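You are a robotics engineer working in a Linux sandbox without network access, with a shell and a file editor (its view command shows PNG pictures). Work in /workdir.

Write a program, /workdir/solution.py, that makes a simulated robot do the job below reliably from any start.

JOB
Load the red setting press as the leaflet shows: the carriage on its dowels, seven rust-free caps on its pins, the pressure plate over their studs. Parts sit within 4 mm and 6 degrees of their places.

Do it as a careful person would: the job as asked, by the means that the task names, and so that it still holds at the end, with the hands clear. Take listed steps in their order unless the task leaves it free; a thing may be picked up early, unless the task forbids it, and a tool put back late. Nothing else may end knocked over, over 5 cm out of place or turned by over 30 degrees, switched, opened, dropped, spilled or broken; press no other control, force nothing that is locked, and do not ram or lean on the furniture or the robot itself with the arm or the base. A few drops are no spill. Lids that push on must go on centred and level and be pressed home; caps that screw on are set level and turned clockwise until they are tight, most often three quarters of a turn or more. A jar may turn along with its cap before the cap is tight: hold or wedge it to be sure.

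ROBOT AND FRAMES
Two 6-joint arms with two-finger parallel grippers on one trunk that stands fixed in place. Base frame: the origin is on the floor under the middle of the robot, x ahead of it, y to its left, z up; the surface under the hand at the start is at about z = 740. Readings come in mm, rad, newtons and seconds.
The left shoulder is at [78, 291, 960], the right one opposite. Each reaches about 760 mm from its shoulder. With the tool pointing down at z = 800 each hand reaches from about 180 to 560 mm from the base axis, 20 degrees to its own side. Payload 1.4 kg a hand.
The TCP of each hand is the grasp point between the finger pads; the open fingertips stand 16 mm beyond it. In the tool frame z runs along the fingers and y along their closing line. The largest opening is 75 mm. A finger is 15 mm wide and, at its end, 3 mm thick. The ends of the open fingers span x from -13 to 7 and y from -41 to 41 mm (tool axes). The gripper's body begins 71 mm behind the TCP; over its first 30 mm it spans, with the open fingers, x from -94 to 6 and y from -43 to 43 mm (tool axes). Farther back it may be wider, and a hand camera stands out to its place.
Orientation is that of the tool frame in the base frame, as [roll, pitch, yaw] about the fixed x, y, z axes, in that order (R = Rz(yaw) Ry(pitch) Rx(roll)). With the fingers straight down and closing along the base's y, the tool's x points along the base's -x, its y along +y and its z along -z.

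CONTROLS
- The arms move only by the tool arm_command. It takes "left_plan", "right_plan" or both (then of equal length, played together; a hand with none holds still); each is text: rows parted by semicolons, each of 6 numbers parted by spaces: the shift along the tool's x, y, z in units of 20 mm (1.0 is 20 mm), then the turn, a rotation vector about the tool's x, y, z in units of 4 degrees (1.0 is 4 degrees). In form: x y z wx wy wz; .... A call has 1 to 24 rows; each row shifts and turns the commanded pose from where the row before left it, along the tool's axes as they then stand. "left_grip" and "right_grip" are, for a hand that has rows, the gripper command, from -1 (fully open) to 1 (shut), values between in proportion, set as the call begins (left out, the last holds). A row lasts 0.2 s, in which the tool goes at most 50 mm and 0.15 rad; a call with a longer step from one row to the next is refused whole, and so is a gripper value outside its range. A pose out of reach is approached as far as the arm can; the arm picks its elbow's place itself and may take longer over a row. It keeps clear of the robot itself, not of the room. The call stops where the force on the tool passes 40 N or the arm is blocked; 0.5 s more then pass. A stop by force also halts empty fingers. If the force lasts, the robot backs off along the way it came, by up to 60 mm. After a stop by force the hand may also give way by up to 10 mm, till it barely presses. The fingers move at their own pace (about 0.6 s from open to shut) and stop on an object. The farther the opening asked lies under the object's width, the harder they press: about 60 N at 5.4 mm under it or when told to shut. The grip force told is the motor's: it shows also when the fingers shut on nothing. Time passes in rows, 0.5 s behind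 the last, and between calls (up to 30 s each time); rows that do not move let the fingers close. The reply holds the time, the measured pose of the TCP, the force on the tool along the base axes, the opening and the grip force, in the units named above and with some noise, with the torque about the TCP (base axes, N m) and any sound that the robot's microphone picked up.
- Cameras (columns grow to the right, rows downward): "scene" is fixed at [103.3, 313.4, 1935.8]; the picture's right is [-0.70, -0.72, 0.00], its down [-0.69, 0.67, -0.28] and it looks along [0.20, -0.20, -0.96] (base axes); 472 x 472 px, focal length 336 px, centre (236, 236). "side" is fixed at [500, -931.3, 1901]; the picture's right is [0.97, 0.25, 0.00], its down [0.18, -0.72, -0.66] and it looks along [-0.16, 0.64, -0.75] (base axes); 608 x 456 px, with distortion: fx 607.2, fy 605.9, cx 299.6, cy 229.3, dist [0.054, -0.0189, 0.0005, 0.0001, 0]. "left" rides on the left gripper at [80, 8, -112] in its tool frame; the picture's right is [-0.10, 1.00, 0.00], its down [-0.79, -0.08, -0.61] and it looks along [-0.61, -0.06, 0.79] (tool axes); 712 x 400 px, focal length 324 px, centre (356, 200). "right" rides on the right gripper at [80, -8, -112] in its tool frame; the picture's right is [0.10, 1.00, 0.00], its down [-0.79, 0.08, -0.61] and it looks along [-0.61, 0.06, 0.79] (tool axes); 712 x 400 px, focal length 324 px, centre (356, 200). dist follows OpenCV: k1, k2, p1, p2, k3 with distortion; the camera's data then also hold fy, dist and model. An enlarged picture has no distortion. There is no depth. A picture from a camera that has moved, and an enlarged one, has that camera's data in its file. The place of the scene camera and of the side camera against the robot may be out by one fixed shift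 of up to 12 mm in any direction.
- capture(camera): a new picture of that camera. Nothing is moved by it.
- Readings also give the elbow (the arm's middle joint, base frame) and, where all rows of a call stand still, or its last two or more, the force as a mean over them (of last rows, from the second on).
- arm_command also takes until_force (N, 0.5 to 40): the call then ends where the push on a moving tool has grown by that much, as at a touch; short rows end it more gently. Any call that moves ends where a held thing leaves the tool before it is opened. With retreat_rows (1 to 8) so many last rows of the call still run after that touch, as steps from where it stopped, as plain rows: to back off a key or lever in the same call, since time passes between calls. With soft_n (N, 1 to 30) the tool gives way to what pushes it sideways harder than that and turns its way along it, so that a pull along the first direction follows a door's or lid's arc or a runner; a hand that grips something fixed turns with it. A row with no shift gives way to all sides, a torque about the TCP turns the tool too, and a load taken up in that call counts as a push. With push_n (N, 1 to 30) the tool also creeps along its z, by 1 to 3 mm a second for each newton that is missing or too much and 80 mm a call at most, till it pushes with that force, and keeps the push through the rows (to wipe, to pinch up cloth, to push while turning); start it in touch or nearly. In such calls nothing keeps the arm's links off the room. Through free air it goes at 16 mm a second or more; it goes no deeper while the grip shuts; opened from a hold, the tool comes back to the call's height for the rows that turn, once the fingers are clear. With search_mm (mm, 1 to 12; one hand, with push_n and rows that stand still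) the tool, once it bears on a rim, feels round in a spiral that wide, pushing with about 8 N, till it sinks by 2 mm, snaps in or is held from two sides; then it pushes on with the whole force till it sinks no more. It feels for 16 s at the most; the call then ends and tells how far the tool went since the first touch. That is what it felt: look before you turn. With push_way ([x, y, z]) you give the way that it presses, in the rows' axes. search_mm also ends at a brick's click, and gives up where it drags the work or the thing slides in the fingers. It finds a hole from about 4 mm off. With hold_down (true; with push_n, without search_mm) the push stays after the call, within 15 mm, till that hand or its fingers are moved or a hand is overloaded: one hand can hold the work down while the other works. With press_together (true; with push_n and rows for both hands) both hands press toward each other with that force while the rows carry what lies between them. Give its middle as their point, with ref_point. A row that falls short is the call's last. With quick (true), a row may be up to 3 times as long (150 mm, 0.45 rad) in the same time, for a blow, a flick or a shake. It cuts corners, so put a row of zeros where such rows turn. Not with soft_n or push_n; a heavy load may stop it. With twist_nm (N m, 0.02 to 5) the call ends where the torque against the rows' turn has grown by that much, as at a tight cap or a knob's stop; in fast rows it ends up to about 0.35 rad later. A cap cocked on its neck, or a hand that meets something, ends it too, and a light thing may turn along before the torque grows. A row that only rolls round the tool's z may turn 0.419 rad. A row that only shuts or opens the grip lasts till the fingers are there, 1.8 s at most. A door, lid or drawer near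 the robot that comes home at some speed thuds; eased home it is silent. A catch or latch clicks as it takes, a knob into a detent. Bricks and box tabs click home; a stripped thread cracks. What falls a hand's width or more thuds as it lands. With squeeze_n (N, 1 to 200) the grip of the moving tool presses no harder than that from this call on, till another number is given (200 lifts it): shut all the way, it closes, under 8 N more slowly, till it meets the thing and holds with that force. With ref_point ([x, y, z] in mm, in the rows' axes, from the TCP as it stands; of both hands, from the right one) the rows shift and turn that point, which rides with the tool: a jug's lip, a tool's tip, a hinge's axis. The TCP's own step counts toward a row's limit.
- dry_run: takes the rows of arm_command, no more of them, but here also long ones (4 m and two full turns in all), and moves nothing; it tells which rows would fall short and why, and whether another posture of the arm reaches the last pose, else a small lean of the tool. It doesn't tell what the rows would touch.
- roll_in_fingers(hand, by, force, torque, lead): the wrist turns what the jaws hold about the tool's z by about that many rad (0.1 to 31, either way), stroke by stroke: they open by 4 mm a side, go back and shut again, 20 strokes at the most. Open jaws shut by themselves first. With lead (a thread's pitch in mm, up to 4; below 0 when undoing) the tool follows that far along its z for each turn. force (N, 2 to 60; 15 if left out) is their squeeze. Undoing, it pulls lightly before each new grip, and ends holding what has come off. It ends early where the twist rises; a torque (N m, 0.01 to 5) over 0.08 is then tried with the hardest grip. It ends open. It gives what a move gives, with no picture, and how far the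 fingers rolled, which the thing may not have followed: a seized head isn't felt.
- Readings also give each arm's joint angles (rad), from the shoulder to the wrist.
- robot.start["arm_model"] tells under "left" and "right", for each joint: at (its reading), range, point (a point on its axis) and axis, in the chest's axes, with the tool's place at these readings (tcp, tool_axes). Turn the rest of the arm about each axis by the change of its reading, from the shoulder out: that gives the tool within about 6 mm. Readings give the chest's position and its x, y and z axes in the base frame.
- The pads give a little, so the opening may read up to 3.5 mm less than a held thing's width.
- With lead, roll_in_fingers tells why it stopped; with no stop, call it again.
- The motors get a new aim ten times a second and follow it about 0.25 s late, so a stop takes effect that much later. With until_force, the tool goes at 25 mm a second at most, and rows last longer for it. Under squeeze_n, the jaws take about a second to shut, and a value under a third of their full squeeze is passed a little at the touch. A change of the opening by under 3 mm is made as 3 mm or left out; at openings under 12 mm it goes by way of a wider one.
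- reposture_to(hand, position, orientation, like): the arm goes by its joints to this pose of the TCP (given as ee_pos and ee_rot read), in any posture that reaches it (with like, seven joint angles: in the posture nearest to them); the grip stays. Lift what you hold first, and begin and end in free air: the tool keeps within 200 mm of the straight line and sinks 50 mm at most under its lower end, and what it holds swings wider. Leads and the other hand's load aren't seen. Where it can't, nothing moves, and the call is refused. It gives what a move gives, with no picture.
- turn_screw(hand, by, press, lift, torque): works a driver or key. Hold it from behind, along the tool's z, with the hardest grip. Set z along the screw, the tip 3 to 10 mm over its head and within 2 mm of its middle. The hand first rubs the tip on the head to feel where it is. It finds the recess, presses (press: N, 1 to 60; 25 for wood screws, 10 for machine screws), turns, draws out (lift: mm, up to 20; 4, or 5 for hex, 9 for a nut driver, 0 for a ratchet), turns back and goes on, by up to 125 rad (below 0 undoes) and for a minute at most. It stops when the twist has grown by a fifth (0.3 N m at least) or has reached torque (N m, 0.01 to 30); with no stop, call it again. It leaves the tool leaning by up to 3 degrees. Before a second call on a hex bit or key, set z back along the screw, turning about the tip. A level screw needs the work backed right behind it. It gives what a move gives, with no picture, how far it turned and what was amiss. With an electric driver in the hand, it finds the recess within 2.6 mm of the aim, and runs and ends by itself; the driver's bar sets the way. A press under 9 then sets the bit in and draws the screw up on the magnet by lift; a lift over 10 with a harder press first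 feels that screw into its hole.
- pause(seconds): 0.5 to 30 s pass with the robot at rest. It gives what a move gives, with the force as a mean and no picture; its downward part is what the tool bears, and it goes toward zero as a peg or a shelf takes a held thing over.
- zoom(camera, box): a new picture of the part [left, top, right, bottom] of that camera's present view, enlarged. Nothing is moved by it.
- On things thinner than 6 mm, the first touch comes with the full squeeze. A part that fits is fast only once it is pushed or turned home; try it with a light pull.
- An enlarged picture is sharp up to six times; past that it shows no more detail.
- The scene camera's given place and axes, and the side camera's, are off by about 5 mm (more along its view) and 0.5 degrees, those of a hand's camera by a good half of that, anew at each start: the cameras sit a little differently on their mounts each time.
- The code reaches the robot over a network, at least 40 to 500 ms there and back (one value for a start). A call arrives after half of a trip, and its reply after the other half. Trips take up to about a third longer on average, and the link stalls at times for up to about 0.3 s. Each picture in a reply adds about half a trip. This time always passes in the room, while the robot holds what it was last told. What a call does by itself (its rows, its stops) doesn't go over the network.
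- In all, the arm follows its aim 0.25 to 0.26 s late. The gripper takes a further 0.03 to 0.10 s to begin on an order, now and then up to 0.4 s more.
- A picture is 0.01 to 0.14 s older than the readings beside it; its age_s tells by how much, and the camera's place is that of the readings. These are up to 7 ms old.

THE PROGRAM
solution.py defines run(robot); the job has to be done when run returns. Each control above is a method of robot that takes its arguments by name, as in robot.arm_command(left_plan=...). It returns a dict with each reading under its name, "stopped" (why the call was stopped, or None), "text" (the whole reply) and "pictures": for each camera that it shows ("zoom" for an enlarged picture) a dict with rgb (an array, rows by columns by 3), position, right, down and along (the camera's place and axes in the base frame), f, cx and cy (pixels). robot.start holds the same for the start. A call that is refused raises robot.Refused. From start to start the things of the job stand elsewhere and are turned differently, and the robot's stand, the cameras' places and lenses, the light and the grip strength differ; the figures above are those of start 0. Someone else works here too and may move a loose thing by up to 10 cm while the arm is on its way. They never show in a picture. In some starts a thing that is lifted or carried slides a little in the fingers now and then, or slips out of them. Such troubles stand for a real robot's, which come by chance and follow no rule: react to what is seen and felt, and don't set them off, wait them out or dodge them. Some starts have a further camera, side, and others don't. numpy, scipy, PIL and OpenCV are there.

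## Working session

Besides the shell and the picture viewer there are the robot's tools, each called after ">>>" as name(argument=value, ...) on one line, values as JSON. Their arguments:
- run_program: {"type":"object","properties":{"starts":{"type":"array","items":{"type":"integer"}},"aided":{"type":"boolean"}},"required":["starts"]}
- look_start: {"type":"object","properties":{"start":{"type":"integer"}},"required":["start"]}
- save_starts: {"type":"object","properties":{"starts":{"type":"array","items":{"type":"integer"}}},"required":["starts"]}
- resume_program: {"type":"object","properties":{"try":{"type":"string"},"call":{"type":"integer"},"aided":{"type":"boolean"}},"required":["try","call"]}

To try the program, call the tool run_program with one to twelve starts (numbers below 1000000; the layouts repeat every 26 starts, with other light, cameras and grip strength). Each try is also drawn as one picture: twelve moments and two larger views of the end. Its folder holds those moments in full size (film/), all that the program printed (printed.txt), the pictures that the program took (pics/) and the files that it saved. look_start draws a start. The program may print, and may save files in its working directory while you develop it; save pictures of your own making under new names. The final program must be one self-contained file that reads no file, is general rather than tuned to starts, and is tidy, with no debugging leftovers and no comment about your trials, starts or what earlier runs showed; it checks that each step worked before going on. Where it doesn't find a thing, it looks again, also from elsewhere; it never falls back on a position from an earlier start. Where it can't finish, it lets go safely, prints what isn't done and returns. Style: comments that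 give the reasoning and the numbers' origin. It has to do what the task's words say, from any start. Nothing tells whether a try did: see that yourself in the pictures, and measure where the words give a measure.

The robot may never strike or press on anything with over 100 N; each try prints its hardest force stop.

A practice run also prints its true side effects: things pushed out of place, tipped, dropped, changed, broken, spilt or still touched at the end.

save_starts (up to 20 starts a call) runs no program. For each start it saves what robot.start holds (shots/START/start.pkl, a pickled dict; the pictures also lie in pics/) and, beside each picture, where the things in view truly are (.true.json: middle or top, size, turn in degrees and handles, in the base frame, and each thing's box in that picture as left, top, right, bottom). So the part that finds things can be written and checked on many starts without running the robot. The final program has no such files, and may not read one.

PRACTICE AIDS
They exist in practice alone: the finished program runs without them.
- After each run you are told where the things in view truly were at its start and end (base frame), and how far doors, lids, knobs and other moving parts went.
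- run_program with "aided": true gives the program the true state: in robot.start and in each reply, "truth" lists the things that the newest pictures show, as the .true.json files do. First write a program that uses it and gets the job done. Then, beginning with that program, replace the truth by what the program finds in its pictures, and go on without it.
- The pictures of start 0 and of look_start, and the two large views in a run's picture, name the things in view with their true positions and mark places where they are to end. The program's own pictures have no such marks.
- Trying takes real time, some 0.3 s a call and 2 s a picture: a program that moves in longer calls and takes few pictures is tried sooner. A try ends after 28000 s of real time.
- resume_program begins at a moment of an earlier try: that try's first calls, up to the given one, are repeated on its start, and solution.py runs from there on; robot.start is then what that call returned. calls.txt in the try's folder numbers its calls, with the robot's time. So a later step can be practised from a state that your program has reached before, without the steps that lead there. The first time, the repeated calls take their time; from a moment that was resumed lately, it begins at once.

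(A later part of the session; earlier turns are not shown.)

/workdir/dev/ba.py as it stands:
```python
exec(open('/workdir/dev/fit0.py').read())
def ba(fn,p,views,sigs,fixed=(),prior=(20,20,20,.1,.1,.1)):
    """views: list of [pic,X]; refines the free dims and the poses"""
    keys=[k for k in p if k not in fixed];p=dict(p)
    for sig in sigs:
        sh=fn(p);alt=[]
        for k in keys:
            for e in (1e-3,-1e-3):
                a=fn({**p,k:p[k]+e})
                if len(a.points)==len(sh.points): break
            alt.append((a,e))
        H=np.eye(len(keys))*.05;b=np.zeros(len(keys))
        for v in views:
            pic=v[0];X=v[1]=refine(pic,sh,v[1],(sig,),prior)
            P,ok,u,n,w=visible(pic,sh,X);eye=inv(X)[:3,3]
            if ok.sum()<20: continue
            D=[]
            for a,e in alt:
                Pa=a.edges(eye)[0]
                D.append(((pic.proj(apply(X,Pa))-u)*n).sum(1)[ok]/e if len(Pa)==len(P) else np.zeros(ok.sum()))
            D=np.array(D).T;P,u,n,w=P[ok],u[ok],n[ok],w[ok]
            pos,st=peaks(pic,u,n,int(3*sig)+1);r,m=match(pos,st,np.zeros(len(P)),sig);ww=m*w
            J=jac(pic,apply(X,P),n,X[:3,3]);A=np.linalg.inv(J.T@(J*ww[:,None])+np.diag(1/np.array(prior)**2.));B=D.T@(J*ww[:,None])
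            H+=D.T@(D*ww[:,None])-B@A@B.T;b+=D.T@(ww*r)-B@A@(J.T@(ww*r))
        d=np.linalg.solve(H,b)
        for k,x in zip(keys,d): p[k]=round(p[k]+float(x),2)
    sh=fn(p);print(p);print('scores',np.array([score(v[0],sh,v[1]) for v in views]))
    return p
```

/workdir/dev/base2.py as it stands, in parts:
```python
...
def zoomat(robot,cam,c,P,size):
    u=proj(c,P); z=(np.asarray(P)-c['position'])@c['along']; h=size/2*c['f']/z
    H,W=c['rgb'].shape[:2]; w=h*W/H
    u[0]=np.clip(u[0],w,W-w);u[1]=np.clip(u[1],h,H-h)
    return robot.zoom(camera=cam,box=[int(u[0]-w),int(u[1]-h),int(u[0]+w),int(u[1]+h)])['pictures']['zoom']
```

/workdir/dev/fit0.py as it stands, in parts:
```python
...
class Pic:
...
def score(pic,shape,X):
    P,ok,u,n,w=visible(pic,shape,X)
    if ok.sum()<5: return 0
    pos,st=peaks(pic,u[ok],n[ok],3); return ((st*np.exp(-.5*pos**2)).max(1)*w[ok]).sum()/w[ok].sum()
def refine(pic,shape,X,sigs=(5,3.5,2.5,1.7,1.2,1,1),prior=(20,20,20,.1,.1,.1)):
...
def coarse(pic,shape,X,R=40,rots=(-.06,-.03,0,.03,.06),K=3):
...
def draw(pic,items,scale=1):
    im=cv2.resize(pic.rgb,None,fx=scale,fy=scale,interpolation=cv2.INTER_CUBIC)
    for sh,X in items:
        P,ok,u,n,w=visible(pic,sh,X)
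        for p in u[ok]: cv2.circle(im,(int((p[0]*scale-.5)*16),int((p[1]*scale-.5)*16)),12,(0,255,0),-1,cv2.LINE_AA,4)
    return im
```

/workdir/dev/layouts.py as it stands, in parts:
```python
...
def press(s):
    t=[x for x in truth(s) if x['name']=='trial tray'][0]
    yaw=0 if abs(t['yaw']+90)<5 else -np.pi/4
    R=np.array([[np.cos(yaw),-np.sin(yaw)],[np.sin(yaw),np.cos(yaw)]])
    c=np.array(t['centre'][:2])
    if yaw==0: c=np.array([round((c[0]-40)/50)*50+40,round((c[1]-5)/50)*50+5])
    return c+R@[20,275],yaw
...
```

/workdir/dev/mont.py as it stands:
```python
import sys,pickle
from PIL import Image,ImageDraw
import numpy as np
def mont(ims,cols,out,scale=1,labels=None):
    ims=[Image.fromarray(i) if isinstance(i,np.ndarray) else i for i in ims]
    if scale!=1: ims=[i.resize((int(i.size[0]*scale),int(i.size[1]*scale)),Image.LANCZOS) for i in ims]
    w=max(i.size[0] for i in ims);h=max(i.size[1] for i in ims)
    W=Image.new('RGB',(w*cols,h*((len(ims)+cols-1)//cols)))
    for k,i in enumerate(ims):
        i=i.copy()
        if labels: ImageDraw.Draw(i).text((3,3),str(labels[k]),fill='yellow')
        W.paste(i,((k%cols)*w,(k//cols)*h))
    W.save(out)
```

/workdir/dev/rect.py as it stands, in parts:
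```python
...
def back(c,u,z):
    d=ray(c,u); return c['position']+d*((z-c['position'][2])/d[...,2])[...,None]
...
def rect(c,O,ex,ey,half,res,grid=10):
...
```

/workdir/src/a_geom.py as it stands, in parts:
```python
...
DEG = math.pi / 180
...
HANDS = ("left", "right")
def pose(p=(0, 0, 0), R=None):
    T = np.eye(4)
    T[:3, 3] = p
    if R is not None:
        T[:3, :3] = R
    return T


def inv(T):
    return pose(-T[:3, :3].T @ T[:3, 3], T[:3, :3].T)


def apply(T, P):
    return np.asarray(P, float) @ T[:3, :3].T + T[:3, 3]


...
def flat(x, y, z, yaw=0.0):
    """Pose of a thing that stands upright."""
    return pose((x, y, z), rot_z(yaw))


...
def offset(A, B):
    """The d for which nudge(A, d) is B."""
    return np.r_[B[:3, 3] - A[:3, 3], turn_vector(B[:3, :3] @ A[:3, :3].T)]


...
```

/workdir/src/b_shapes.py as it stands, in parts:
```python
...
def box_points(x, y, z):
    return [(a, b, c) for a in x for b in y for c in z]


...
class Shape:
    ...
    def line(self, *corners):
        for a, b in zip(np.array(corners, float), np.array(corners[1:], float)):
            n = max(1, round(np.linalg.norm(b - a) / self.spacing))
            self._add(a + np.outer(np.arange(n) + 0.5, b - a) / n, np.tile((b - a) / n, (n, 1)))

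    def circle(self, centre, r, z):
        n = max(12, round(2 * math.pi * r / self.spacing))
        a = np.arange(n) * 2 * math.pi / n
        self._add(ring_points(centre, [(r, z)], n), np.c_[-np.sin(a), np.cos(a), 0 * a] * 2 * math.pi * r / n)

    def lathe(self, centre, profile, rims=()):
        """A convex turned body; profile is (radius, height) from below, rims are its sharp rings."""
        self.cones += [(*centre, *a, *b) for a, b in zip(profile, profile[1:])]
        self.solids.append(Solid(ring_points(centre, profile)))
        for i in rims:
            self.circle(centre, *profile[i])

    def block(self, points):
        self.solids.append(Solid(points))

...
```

View /tmp/a.png

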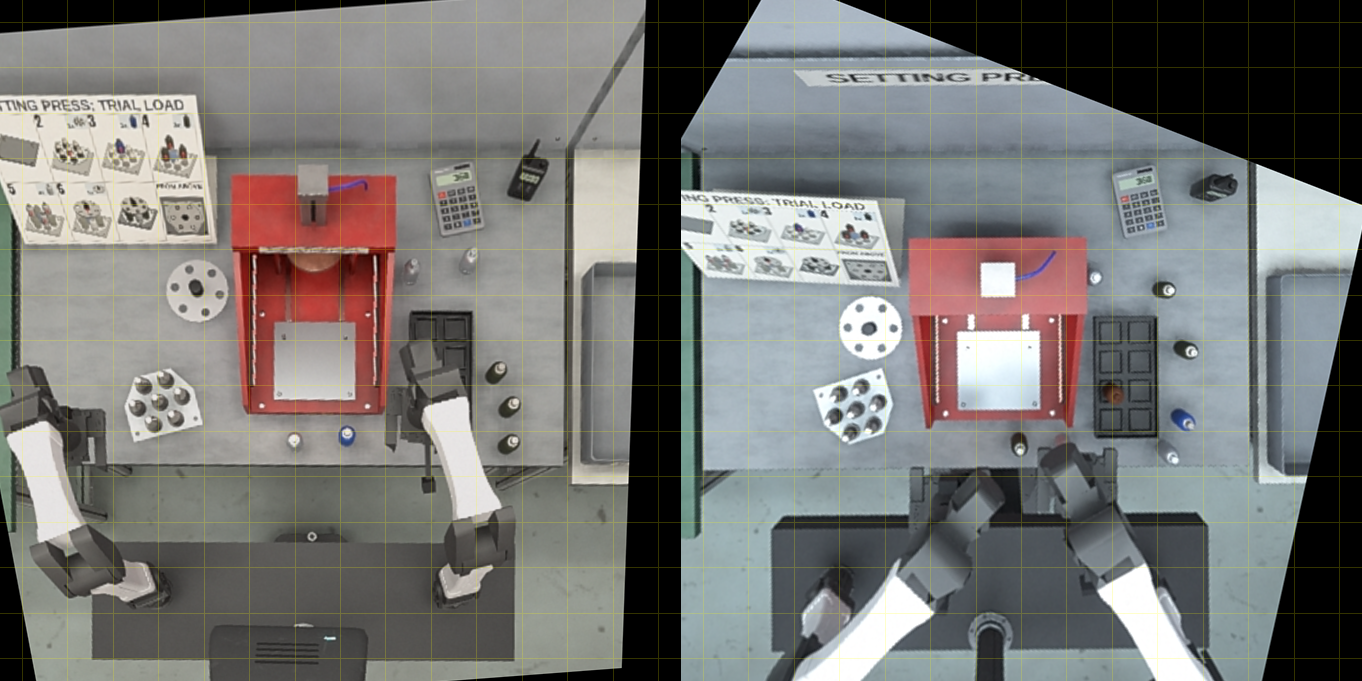

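View /tmp/b.png

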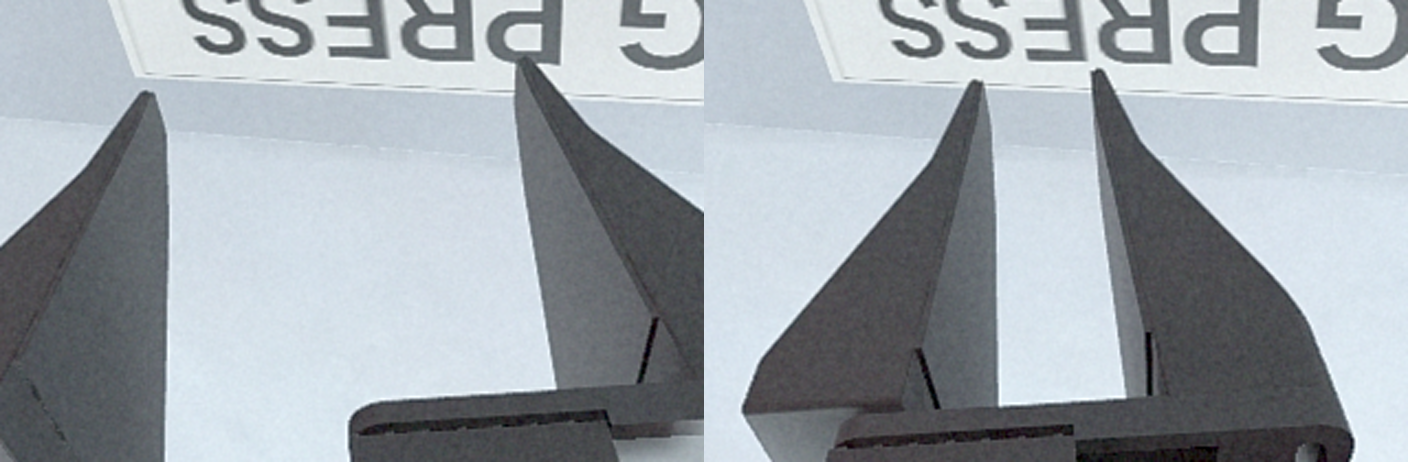

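```bash
cd /workdir; cat > /tmp/t2.py <<'E'
exec(open('dev/ba.py').read())
FP=dict(x=6,z=16,t0=2.5,t1=8,z1=-9,t2=22,z2=-45,xt=-7,i0=0,xs=-60,zs=-36,i1=2,i2=0)
def fshape(p,gap):
    g=type('G',(),p);s=Shape(1.5);h=gap/2
    for k in(-1,1):
        s.line((g.xs,k*(h+g.i1),g.zs),(g.xt,k*(h+g.i0),g.z),(g.x,k*h,g.z),(g.x,k*(h+g.t0),g.z),(g.x,k*(h+g.t1),g.z1),(g.x,k*(h+g.t2),g.z2))
        s.line((g.x,k*h,g.z),(g.x,k*(h+g.i2),-40))
    s.block(box_points((-94,6),(-80,80),(-100,-64)))
    return s
V=[]
for s in range(0,26):
    d=pickle.load(open(f'shots/{s}/start.pkl','rb'))
    for h in HANDS:
        pic=Pic(d['pictures'][h]);T=pose(d[h+'_ee_pos'],Rotation.from_euler('xyz',d[h+'_ee_rot']).as_matrix())
        X=inv(pic.C)@T;V.append([pic,coarse(pic,fshape(FP,75),X,R=15,rots=(0,),K=1),X])
g=pickle.load(open('runs/007_start23/geo.pkl','rb'))
fn=lambda p:fshape(p,75)
p=ba(fn,FP,V,(3,2.5,2,2,1.5,1.5,1.2,1,1,1),('x','z','zs','z2'),prior=(3,3,3,.004,.004,.004))
D=np.array([offset(inv(v[2]),inv(v[1])) for v in V])*[1,1,1,57.3,57.3,57.3];print(D.mean(0),D.std(0))
ims=[];X0=V[46][2]
for k,gap in [('tophand',75),('g-0.5',56.2),('g0',37.1),('g0.4',21.8),('g0.6',14.8)]:
    pic=Pic(g[k]);sh=fshape(p,gap);X=coarse(pic,sh,X0,R=15,rots=(0,),K=1);X=refine(pic,sh,pose(X[:3,3],X0[:3,:3]),prior=(3,3,3,.002,.002,.002))
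    print(k,offset(inv(X0),inv(X))*[1,1,1,57.3,57.3,57.3],score(pic,sh,X));ims.append(draw(pic,[(sh,X)],2)[240:660,400:1040])
G=pickle.load(open('runs/008_start6/geo.pkl','rb'));G0=pickle.load(open('runs/005_start0/geo.pkl','rb'))
def cap2(p):
    g=type('G',(),p); s=Shape(1.5)
    s.lathe((0,0),[(g.r,0),(g.r,g.z1),(g.r2,g.z2),(g.r3,g.z3)],[0,3]);s.circle((0,0),g.r+.1,g.zb)
    s.lathe((0,0),[(g.sr,g.z3),(g.sr,g.sz)],[0,1]); s.circle((0,0),g.hr,g.sz)
    return s
KP=dict(r=18,zb=9,z1=53,r2=15.6,z2=59.5,r3=10.3,z3=64,sr=7.1,sz=78,hr=2.2)
V=[]
for c,xy in [(G['capB'],(397,-90)),(G['capB'],(384,23)),(G0['cap1'],(350,-358)),(G0['cap1'],(262,-403)),(G0['cap1'],(221,-303)),(G0['side_cap'],(350,-358)),(G0['side_tray'],(350,-358)),(G0['side_tray'],(578,-237)),(G0['side_bed'],(271,-67)),(G['side_press'],(753,-229)),(G['side_press'],(384,23)),(G['capBz'],(397,-90))]:
    pic=Pic(c);V.append([pic,coarse(pic,cap2(KP),inv(pic.C)@flat(*xy,740),R=51,K=2)])
p=ba(cap2,KP,V,(2.5,2,2,1.5,1.5,1.2,1,1,1),('sz',),prior=(20,20,20,.02,.02,.02))
mont([ims[0],ims[3],draw(V[-1][0],[(cap2(p),V[-1][1])])[:,40:680],draw(V[2][0],[(cap2(p),v[1]) for v in V[2:5]],1.6)[:420,450:1090]],2,'/tmp/a.png')
E
python3 /tmp/t2.py
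```

```text
{'x': 6, 'z': 16, 't0': 2.98, 't1': 7.55, 'z1': -11.26, 't2': 21.06, 'z2': -45, 'xt': -7.6, 'i0': 0.22, 'xs': -49.55, 'zs': -36, 'i1': 1.44, 'i2': 2.4}
scores [0.73 0.67 0.7  0.59 0.68 0.66 0.63 0.71 0.74 0.71 0.62 0.69 0.61 0.62 0.75 0.71 0.71 0.66 0.73 0.6  0.73 0.68 0.64 0.4  0.72 0.65 0.7  0.64 0.69 0.67 0.7  0.65 0.65
 0.56 0.7  0.56 0.66 0.76 0.71 0.56 0.67 0.68 0.75 0.79 0.72 0.65 0.74 0.7  0.44 0.63 0.72 0.68]
[-1.73 -0.59 -1.04 -0.26  0.87 -0.19] [2.85 5.3  3.34 0.98 0.48 1.67]
tophand [-2.23  1.22 -2.42 -0.19  0.27  0.14] 0.8363888203439483
g-0.5 [-1.86  1.17 -3.04 -0.18  0.26  0.09] 0.8394568158321168
g0 [-1.71  1.18 -3.22 -0.18  0.21  0.08] 0.8295021833550894
g0.4 [-2.27  1.08 -2.29 -0.17  0.21  0.04] 0.820460802059409
g0.6 [-2.09  1.1  -2.59 -0.17  0.19  0.05] 0.8044789403968665
{'r': 18.39, 'zb': 10.78, 'z1': 52.28, 'r2': 15.72, 'z2': 58.63, 'r3': 10.36, 'z3': 62.98, 'sr': 7.28, 'sz': 78, 'hr': 1.44}
scores [0.71 0.63 0.84 0.83 0.69 0.75 0.71 0.69 0.61 0.63 0.78 0.6 ]
```

View /tmp/a.png

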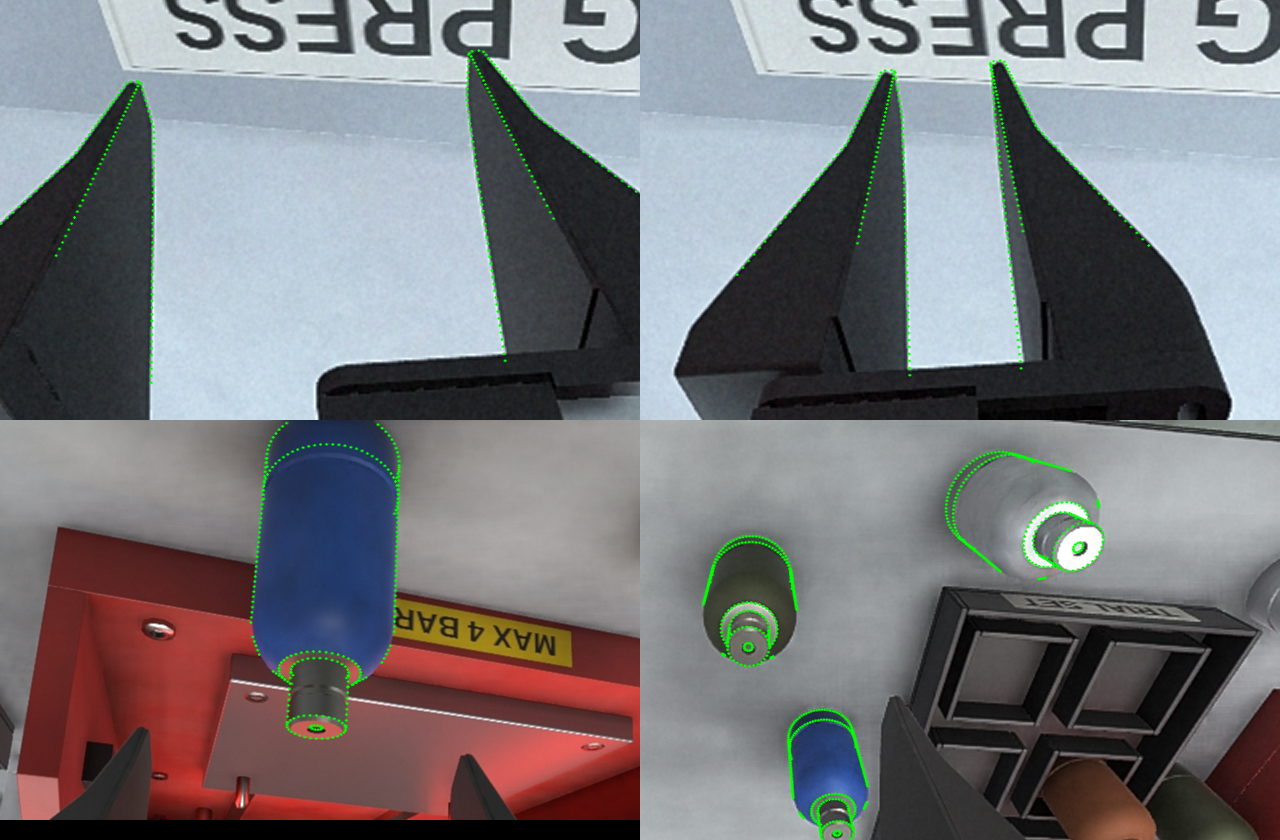

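```bash
cd /workdir; cat src/a_geom.py dev/base2.py > solution.py; cat >> solution.py <<'E'
def run(robot):
    S=robot.start['pictures']; out={}
    tr={t['name']:t for t in robot.start['truth']};t=tr['trial tray']
    T=flat(t['centre'][0],t['centre'][1],740,(t['yaw']+90)*DEG)@pose((30,275,0))
    out['leaf']=zoomat(robot,'scene',S['scene'],apply(T,(300,290,230)),230)
    out['T']=T
    pickle.dump(out,open('geo.pkl','wb'))
E
sed -i 's/X=v\[1\]=refine(pic,sh,v\[1\],(sig,),prior)/X=v[1]=refine(pic,sh,v[1],(sig,),prior,v[2] if anchor else None)/; s/prior=(20,20,20,.1,.1,.1)):/prior=(20,20,20,.1,.1,.1),anchor=False):/; s/b+=D.T@(ww\*r)-B@A@(J.T@(ww\*r))/b+=D.T@(ww*r)-B@A@(J.T@(ww*r)-(offset(v[2],X)\/np.array(prior)**2. if anchor else 0))/' dev/ba.py
sed -i 's/prior=(20,20,20,.1,.1,.1)):/prior=(20,20,20,.1,.1,.1),X0=None):/; s/^    X0=X$/    X0=X if X0 is None else X0/' dev/fit0.py
cat > /tmp/t2.py <<'E'
exec(open('dev/ba.py').read())
FP=dict(x=6,z=16,t0=3,t1=7.5,z1=-11,t2=21,z2=-45,xt=-7.6,i0=0,xs=-50,zs=-36,i1=1.4,i2=2.4)
def fshape(p,gap=75):
    g=type('G',(),p);s=Shape(1.5);h=gap/2
    for k in(-1,1):
        s.line((g.xs,k*(h+g.i1),g.zs),(g.xt,k*(h+g.i0),g.z),(g.x,k*h,g.z),(g.x,k*(h+g.t0),g.z),(g.x,k*(h+g.t1),g.z1),(g.x,k*(h+g.t2),g.z2))
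    s.block(box_points((-94,6),(-80,80),(-100,-64)))
    return s
V=[]
for s in range(0,26):
    d=pickle.load(open(f'shots/{s}/start.pkl','rb'))
    for h in HANDS:
        pic=Pic(d['pictures'][h]);T=pose(d[h+'_ee_pos'],Rotation.from_euler('xyz',d[h+'_ee_rot']).as_matrix())
        X=inv(pic.C)@T;V.append([pic,coarse(pic,fshape(FP,75),X,R=15,rots=(0,),K=1),X])
V=[v for v in V if score(v[0],fshape(FP),v[1])>.65];print(len(V))
p=ba(fshape,FP,V,(2,2,1.5,1.5,1.2,1,1,1,1,1),('zs','z2'),prior=(2,2,2,.002,.002,.002),anchor=True)
D=np.array([offset(inv(v[2]),inv(v[1])) for v in V])*[1,1,1,57.3,57.3,57.3];print(D.mean(0),D.std(0))
# press extras
pp,VV=pickle.load(open('/tmp/pp2.pkl','rb'));G={s:pickle.load(open(f'runs/008_start{s}/geo.pkl','rb')) for s in(6,3,13)}
sys.path.insert(0,'dev');import rect as RC
def camof(s,k):
    X=[v[0] for v in VV if v[1]==s and v[2]==k][0];C=inv(X);c=G[s][k]
    return dict(position=C[:3,3],right=C[:3,0],down=C[:3,1],along=C[:3,2],f=c['f'],cx=c['cx'],cy=c['cy'],rgb=c['rgb'])
t=lambda *o:RC.tri([(camof(6,k),np.array(u,float)) for k,u in o])
print('postR foot',t(('right2',(301,150)),('left0',(385,150)),('left3',(324,290))),'postL',t(('right2',(422,152)),('left0',(525,100)),('left3',(438,276))))
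print('ram',t(('right2',(355,258)),('side_press',((1395-851)/1.4,255/1.4))))
c=camof(6,'scene_press');print('tray',RC.back(c,np.array([[568/1.4,358/1.4]]),30))
b,_=press(6);g=pickle.load(open('runs/005_start0/geo.pkl','rb'))
cv2.imwrite('/tmp/a.png',RC.rect(g['scene_tray'],[390,-235,770],[0,-1,0],[1,0,0],150,.5)[...,::-1])
E
python3 /tmp/t2.py
```

```text
52
{'x': 5.86, 'z': 15.6, 't0': 2.86, 't1': 7.65, 'z1': -10.96, 't2': 21.88, 'z2': -45, 'xt': -7.54, 'i0': 0.1, 'xs': -53.69, 'zs': -36, 'i1': 2.58, 'i2': 2.4}
scores [0.92 0.81 0.88 0.79 0.91 0.79 0.87 0.85 0.91 0.95 0.76 0.88 0.86 0.74 0.88 0.84 0.89 0.86 0.93 0.82 0.88 0.86 0.9  0.66 0.91 0.88 0.92 0.81 0.91 0.84 0.87 0.84 0.9
 0.73 0.82 0.79 0.83 0.95 0.9  0.68 0.85 0.87 0.89 0.95 0.89 0.75 0.9  0.9  0.89 0.79 0.91 0.91]
[ 0.    0.34  0.01 -0.05 -0.    0.02] [2.57 1.71 3.25 0.1  0.04 0.07]
postR foot [224.76 -89.86  11.33] postL [200.65  80.57  26.92]
ram [197.64   0.4  174.79]
tray [[ 114.43 -207.1    30.  ]]
```

>>> run_program(starts=[3,14,35,501], aided=true)

```text
start 3: the program ran to its end; ended at 1 s after 1 calls; force stops 0; side effects: none; picture: runs/009_start3/film.png
truly, at the start (base frame, mm): setting carriage middle [360.0, 410.0, 769.0], turned 74.0 degrees; blue datum cap middle [650.0, -140.0, 779.0], turned -9.0 degrees; olive trial cap middle [309.0, -156.0, 779.0], turned -113.0 degrees; bright trial cap middle [441.0, -145.0, 779.0], turned 172.0 degrees; olive trial cap middle [608.0, -293.0, 779.0], turned -47.0 degrees; bright trial cap middle [278.0, -222.0, 779.0], turned 97.0 degrees; olive trial cap middle [430.0, -357.0, 779.0], turned -170.0 degrees; bright trial cap middle [654.0, -207.0, 779.0], turned 60.0 degrees; pressure plate middle [557.0, 330.0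, 758.0], turned -62.0 degrees; corroded trial cap middle [408.0, -213.0, 785.0], turned -90.0 degrees; trial tray middle [440.0, -245.0, 755.0], turned -90.0 degrees
truly, at the end (base frame, mm): setting carriage middle [360.0, 410.0, 769.0], turned 74.0 degrees; blue datum cap middle [650.0, -140.0, 779.0], turned -9.0 degrees; olive trial cap middle [309.0, -156.0, 779.0], turned -113.0 degrees; bright trial cap middle [441.0, -145.0, 779.0], turned 172.0 degrees; olive trial cap middle [608.0, -293.0, 779.0], turned -47.0 degrees; bright trial cap middle [278.0, -222.0, 779.0], turned 97.0 degrees; olive trial cap middle [430.0, -357.0, 779.0], turned -170.0 degrees; bright trial cap middle [654.0, -207.0, 779.0], turned 60.0 degrees; pressure plate middle [557.0, 330.0, 758.0], turned -62.0 degrees; corroded trial cap middle [408.0, -213.0, 785.0], turned -90.0 degrees; trial tray middle [440.0, -245.0, 755.0], turned -90.0 degrees

start 14: the program ran to its end; ended at 0 s after 1 calls; force stops 0; side effects: none; picture: runs/009_start14/film.png
truly, at the start (base frame, mm): setting carriage middle [413.0, 333.0, 769.0], turned 62.0 degrees; blue datum cap middle [747.0, -216.0, 779.0], turned 105.0 degrees; olive trial cap middle [464.0, -419.0, 779.0], turned -102.0 degrees; bright trial cap middle [345.0, -145.0, 779.0], turned -117.0 degrees; olive trial cap middle [347.0, -9.0, 779.0], turned -77.0 degrees; bright trial cap middle [539.0, -153.0, 779.0], turned 51.0 degrees; olive trial cap middle [426.0, -358.0, 779.0], turned -102.0 degrees; bright trial cap middle [728.0, -153.0, 779.0], turned -66.0 degrees; pressure plate middle [622.0, 327.0, 758.0], turned -155.0 degrees; corroded trial cap middle [459.0, -213.0, 785.0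], turned -90.0 degrees; laundry crate middle [500.0, -695.0, 775.0], turned -90.0 degrees; trial tray middle [490.0, -245.0, 755.0], turned -90.0 degrees
truly, at the end (base frame, mm): setting carriage middle [413.0, 333.0, 769.0], turned 62.0 degrees; blue datum cap middle [747.0, -216.0, 779.0], turned 105.0 degrees; olive trial cap middle [464.0, -419.0, 779.0], turned -102.0 degrees; bright trial cap middle [345.0, -145.0, 779.0], turned -117.0 degrees; olive trial cap middle [347.0, -9.0, 779.0], turned -77.0 degrees; bright trial cap middle [539.0, -153.0, 779.0], turned 51.0 degrees; olive trial cap middle [426.0, -358.0, 779.0], turned -102.0 degrees; bright trial cap middle [728.0, -153.0, 779.0], turned -66.0 degrees; pressure plate middle [622.0, 327.0, 758.0], turned -155.0 degrees; corroded trial cap middle [459.0, -213.0, 785.0], turned -90.0 degrees; laundry crate middle [500.0, -695.0, 775.0], turned -90.0 degrees; trial tray middle [490.0, -245.0, 755.0], turned -90.0 degrees

start 35: the program ran to its end; ended at 0 s after 1 calls; force stops 0; side effects: none; picture: runs/009_start35/film.png
truly, at the start (base frame, mm): setting carriage middle [325.0, 250.0, 769.0], turned -20.0 degrees; blue datum cap middle [416.0, -196.0, 779.0], turned -113.0 degrees; olive trial cap middle [295.0, 118.0, 779.0], turned -133.0 degrees; bright trial cap middle [385.0, -421.0, 779.0], turned -132.0 degrees; olive trial cap middle [653.0, -282.0, 779.0], turned -14.0 degrees; bright trial cap middle [678.0, -362.0, 779.0], turned 96.0 degrees; olive trial cap middle [294.0, -160.0, 779.0], turned -179.0 degrees; bright trial cap middle [547.0, -195.0, 779.0], turned 118.0 degrees; pressure plate middle [536.0, 227.0, 758.0], turned -47.0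 degrees; corroded trial cap middle [408.0, -263.0, 785.0], turned -90.0 degrees; trial tray middle [440.0, -295.0, 755.0], turned -90.0 degrees; laundry crate middle [450.0, -745.0, 775.0], turned -90.0 degrees
truly, at the end (base frame, mm): setting carriage middle [325.0, 250.0, 769.0], turned -20.0 degrees; blue datum cap middle [416.0, -196.0, 779.0], turned -113.0 degrees; olive trial cap middle [295.0, 118.0, 779.0], turned -133.0 degrees; bright trial cap middle [385.0, -421.0, 779.0], turned -132.0 degrees; olive trial cap middle [653.0, -282.0, 779.0], turned -14.0 degrees; bright trial cap middle [678.0, -362.0, 779.0], turned 96.0 degrees; olive trial cap middle [294.0, -160.0, 779.0], turned -179.0 degrees; bright trial cap middle [547.0, -195.0, 779.0], turned 118.0 degrees; pressure plate middle [536.0, 227.0, 758.0], turned -47.0 degrees; corroded trial cap middle [408.0, -263.0, 785.0], turned -90.0 degrees; trial tray middle [440.0, -295.0, 755.0], turned -90.0 degrees; laundry crate middle [450.0, -745.0, 775.0], turned -90.0 degrees

start 501: the program ran to its end; ended at 0 s after 1 calls; force stops 0; side effects: none; picture: runs/009_start501/film.png
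truly, at the start (base frame, mm): setting carriage middle [573.0, 22.0, 769.0], turned -88.0 degrees; blue datum cap middle [394.0, -543.0, 779.0], turned 45.0 degrees; olive trial cap middle [336.0, -614.0, 779.0], turned 133.0 degrees; bright trial cap middle [253.0, -403.0, 779.0], turned -117.0 degrees; olive trial cap middle [104.0, -588.0, 779.0], turned 28.0 degrees; bright trial cap middle [296.0, -225.0, 779.0], turned 82.0 degrees; olive trial cap middle [58.0, -513.0, 779.0], turned 97.0 degrees; bright trial cap middle [404.0, -635.0, 779.0], turned -7.0 degrees; pressure plate middle [692.0, -175.0, 758.0], turned -23.0 degrees; corroded trial cap middle [208.0, -440.0, 785.0], turned -135.0 degrees; trial tray middle [208.0, -485.0, 755.0], turned -135.0 degrees
truly, at the end (base frame, mm): setting carriage middle [573.0, 22.0, 769.0], turned -88.0 degrees; blue datum cap middle [394.0, -543.0, 779.0], turned 45.0 degrees; olive trial cap middle [336.0, -614.0, 779.0], turned 133.0 degrees; bright trial cap middle [253.0, -403.0, 779.0], turned -117.0 degrees; olive trial cap middle [104.0, -588.0, 779.0], turned 28.0 degrees; bright trial cap middle [296.0, -225.0, 779.0], turned 82.0 degrees; olive trial cap middle [58.0, -513.0, 779.0], turned 97.0 degrees; bright trial cap middle [404.0, -635.0, 779.0], turned -7.0 degrees; pressure plate middle [692.0, -175.0, 758.0], turned -23.0 degrees; corroded trial cap middle [208.0, -440.0, 785.0], turned -135.0 degrees; trial tray middle [208.0, -485.0, 755.0], turned -135.0 degrees
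```

```bash
cd /workdir; python3 -c "
import sys,glob;sys.path.insert(0,'dev')
from rect import *
ims=[]
for f in sorted(glob.glob('runs/009_*/geo.pkl')):
    g=pickle.load(open(f,'rb'));T=g['T'];up=np.array([130,0,315.]);up/=np.linalg.norm(up)
    ims.append(rect(g['leaf'],T[:3,3]+T[:3,:3]@[295,290,210],T[:3,:3]@[0,-1,0],T[:3,:3]@up,115,.4,grid=0))
mont(ims,2,'/tmp/b.png')
"
```

```text
(no output)
```

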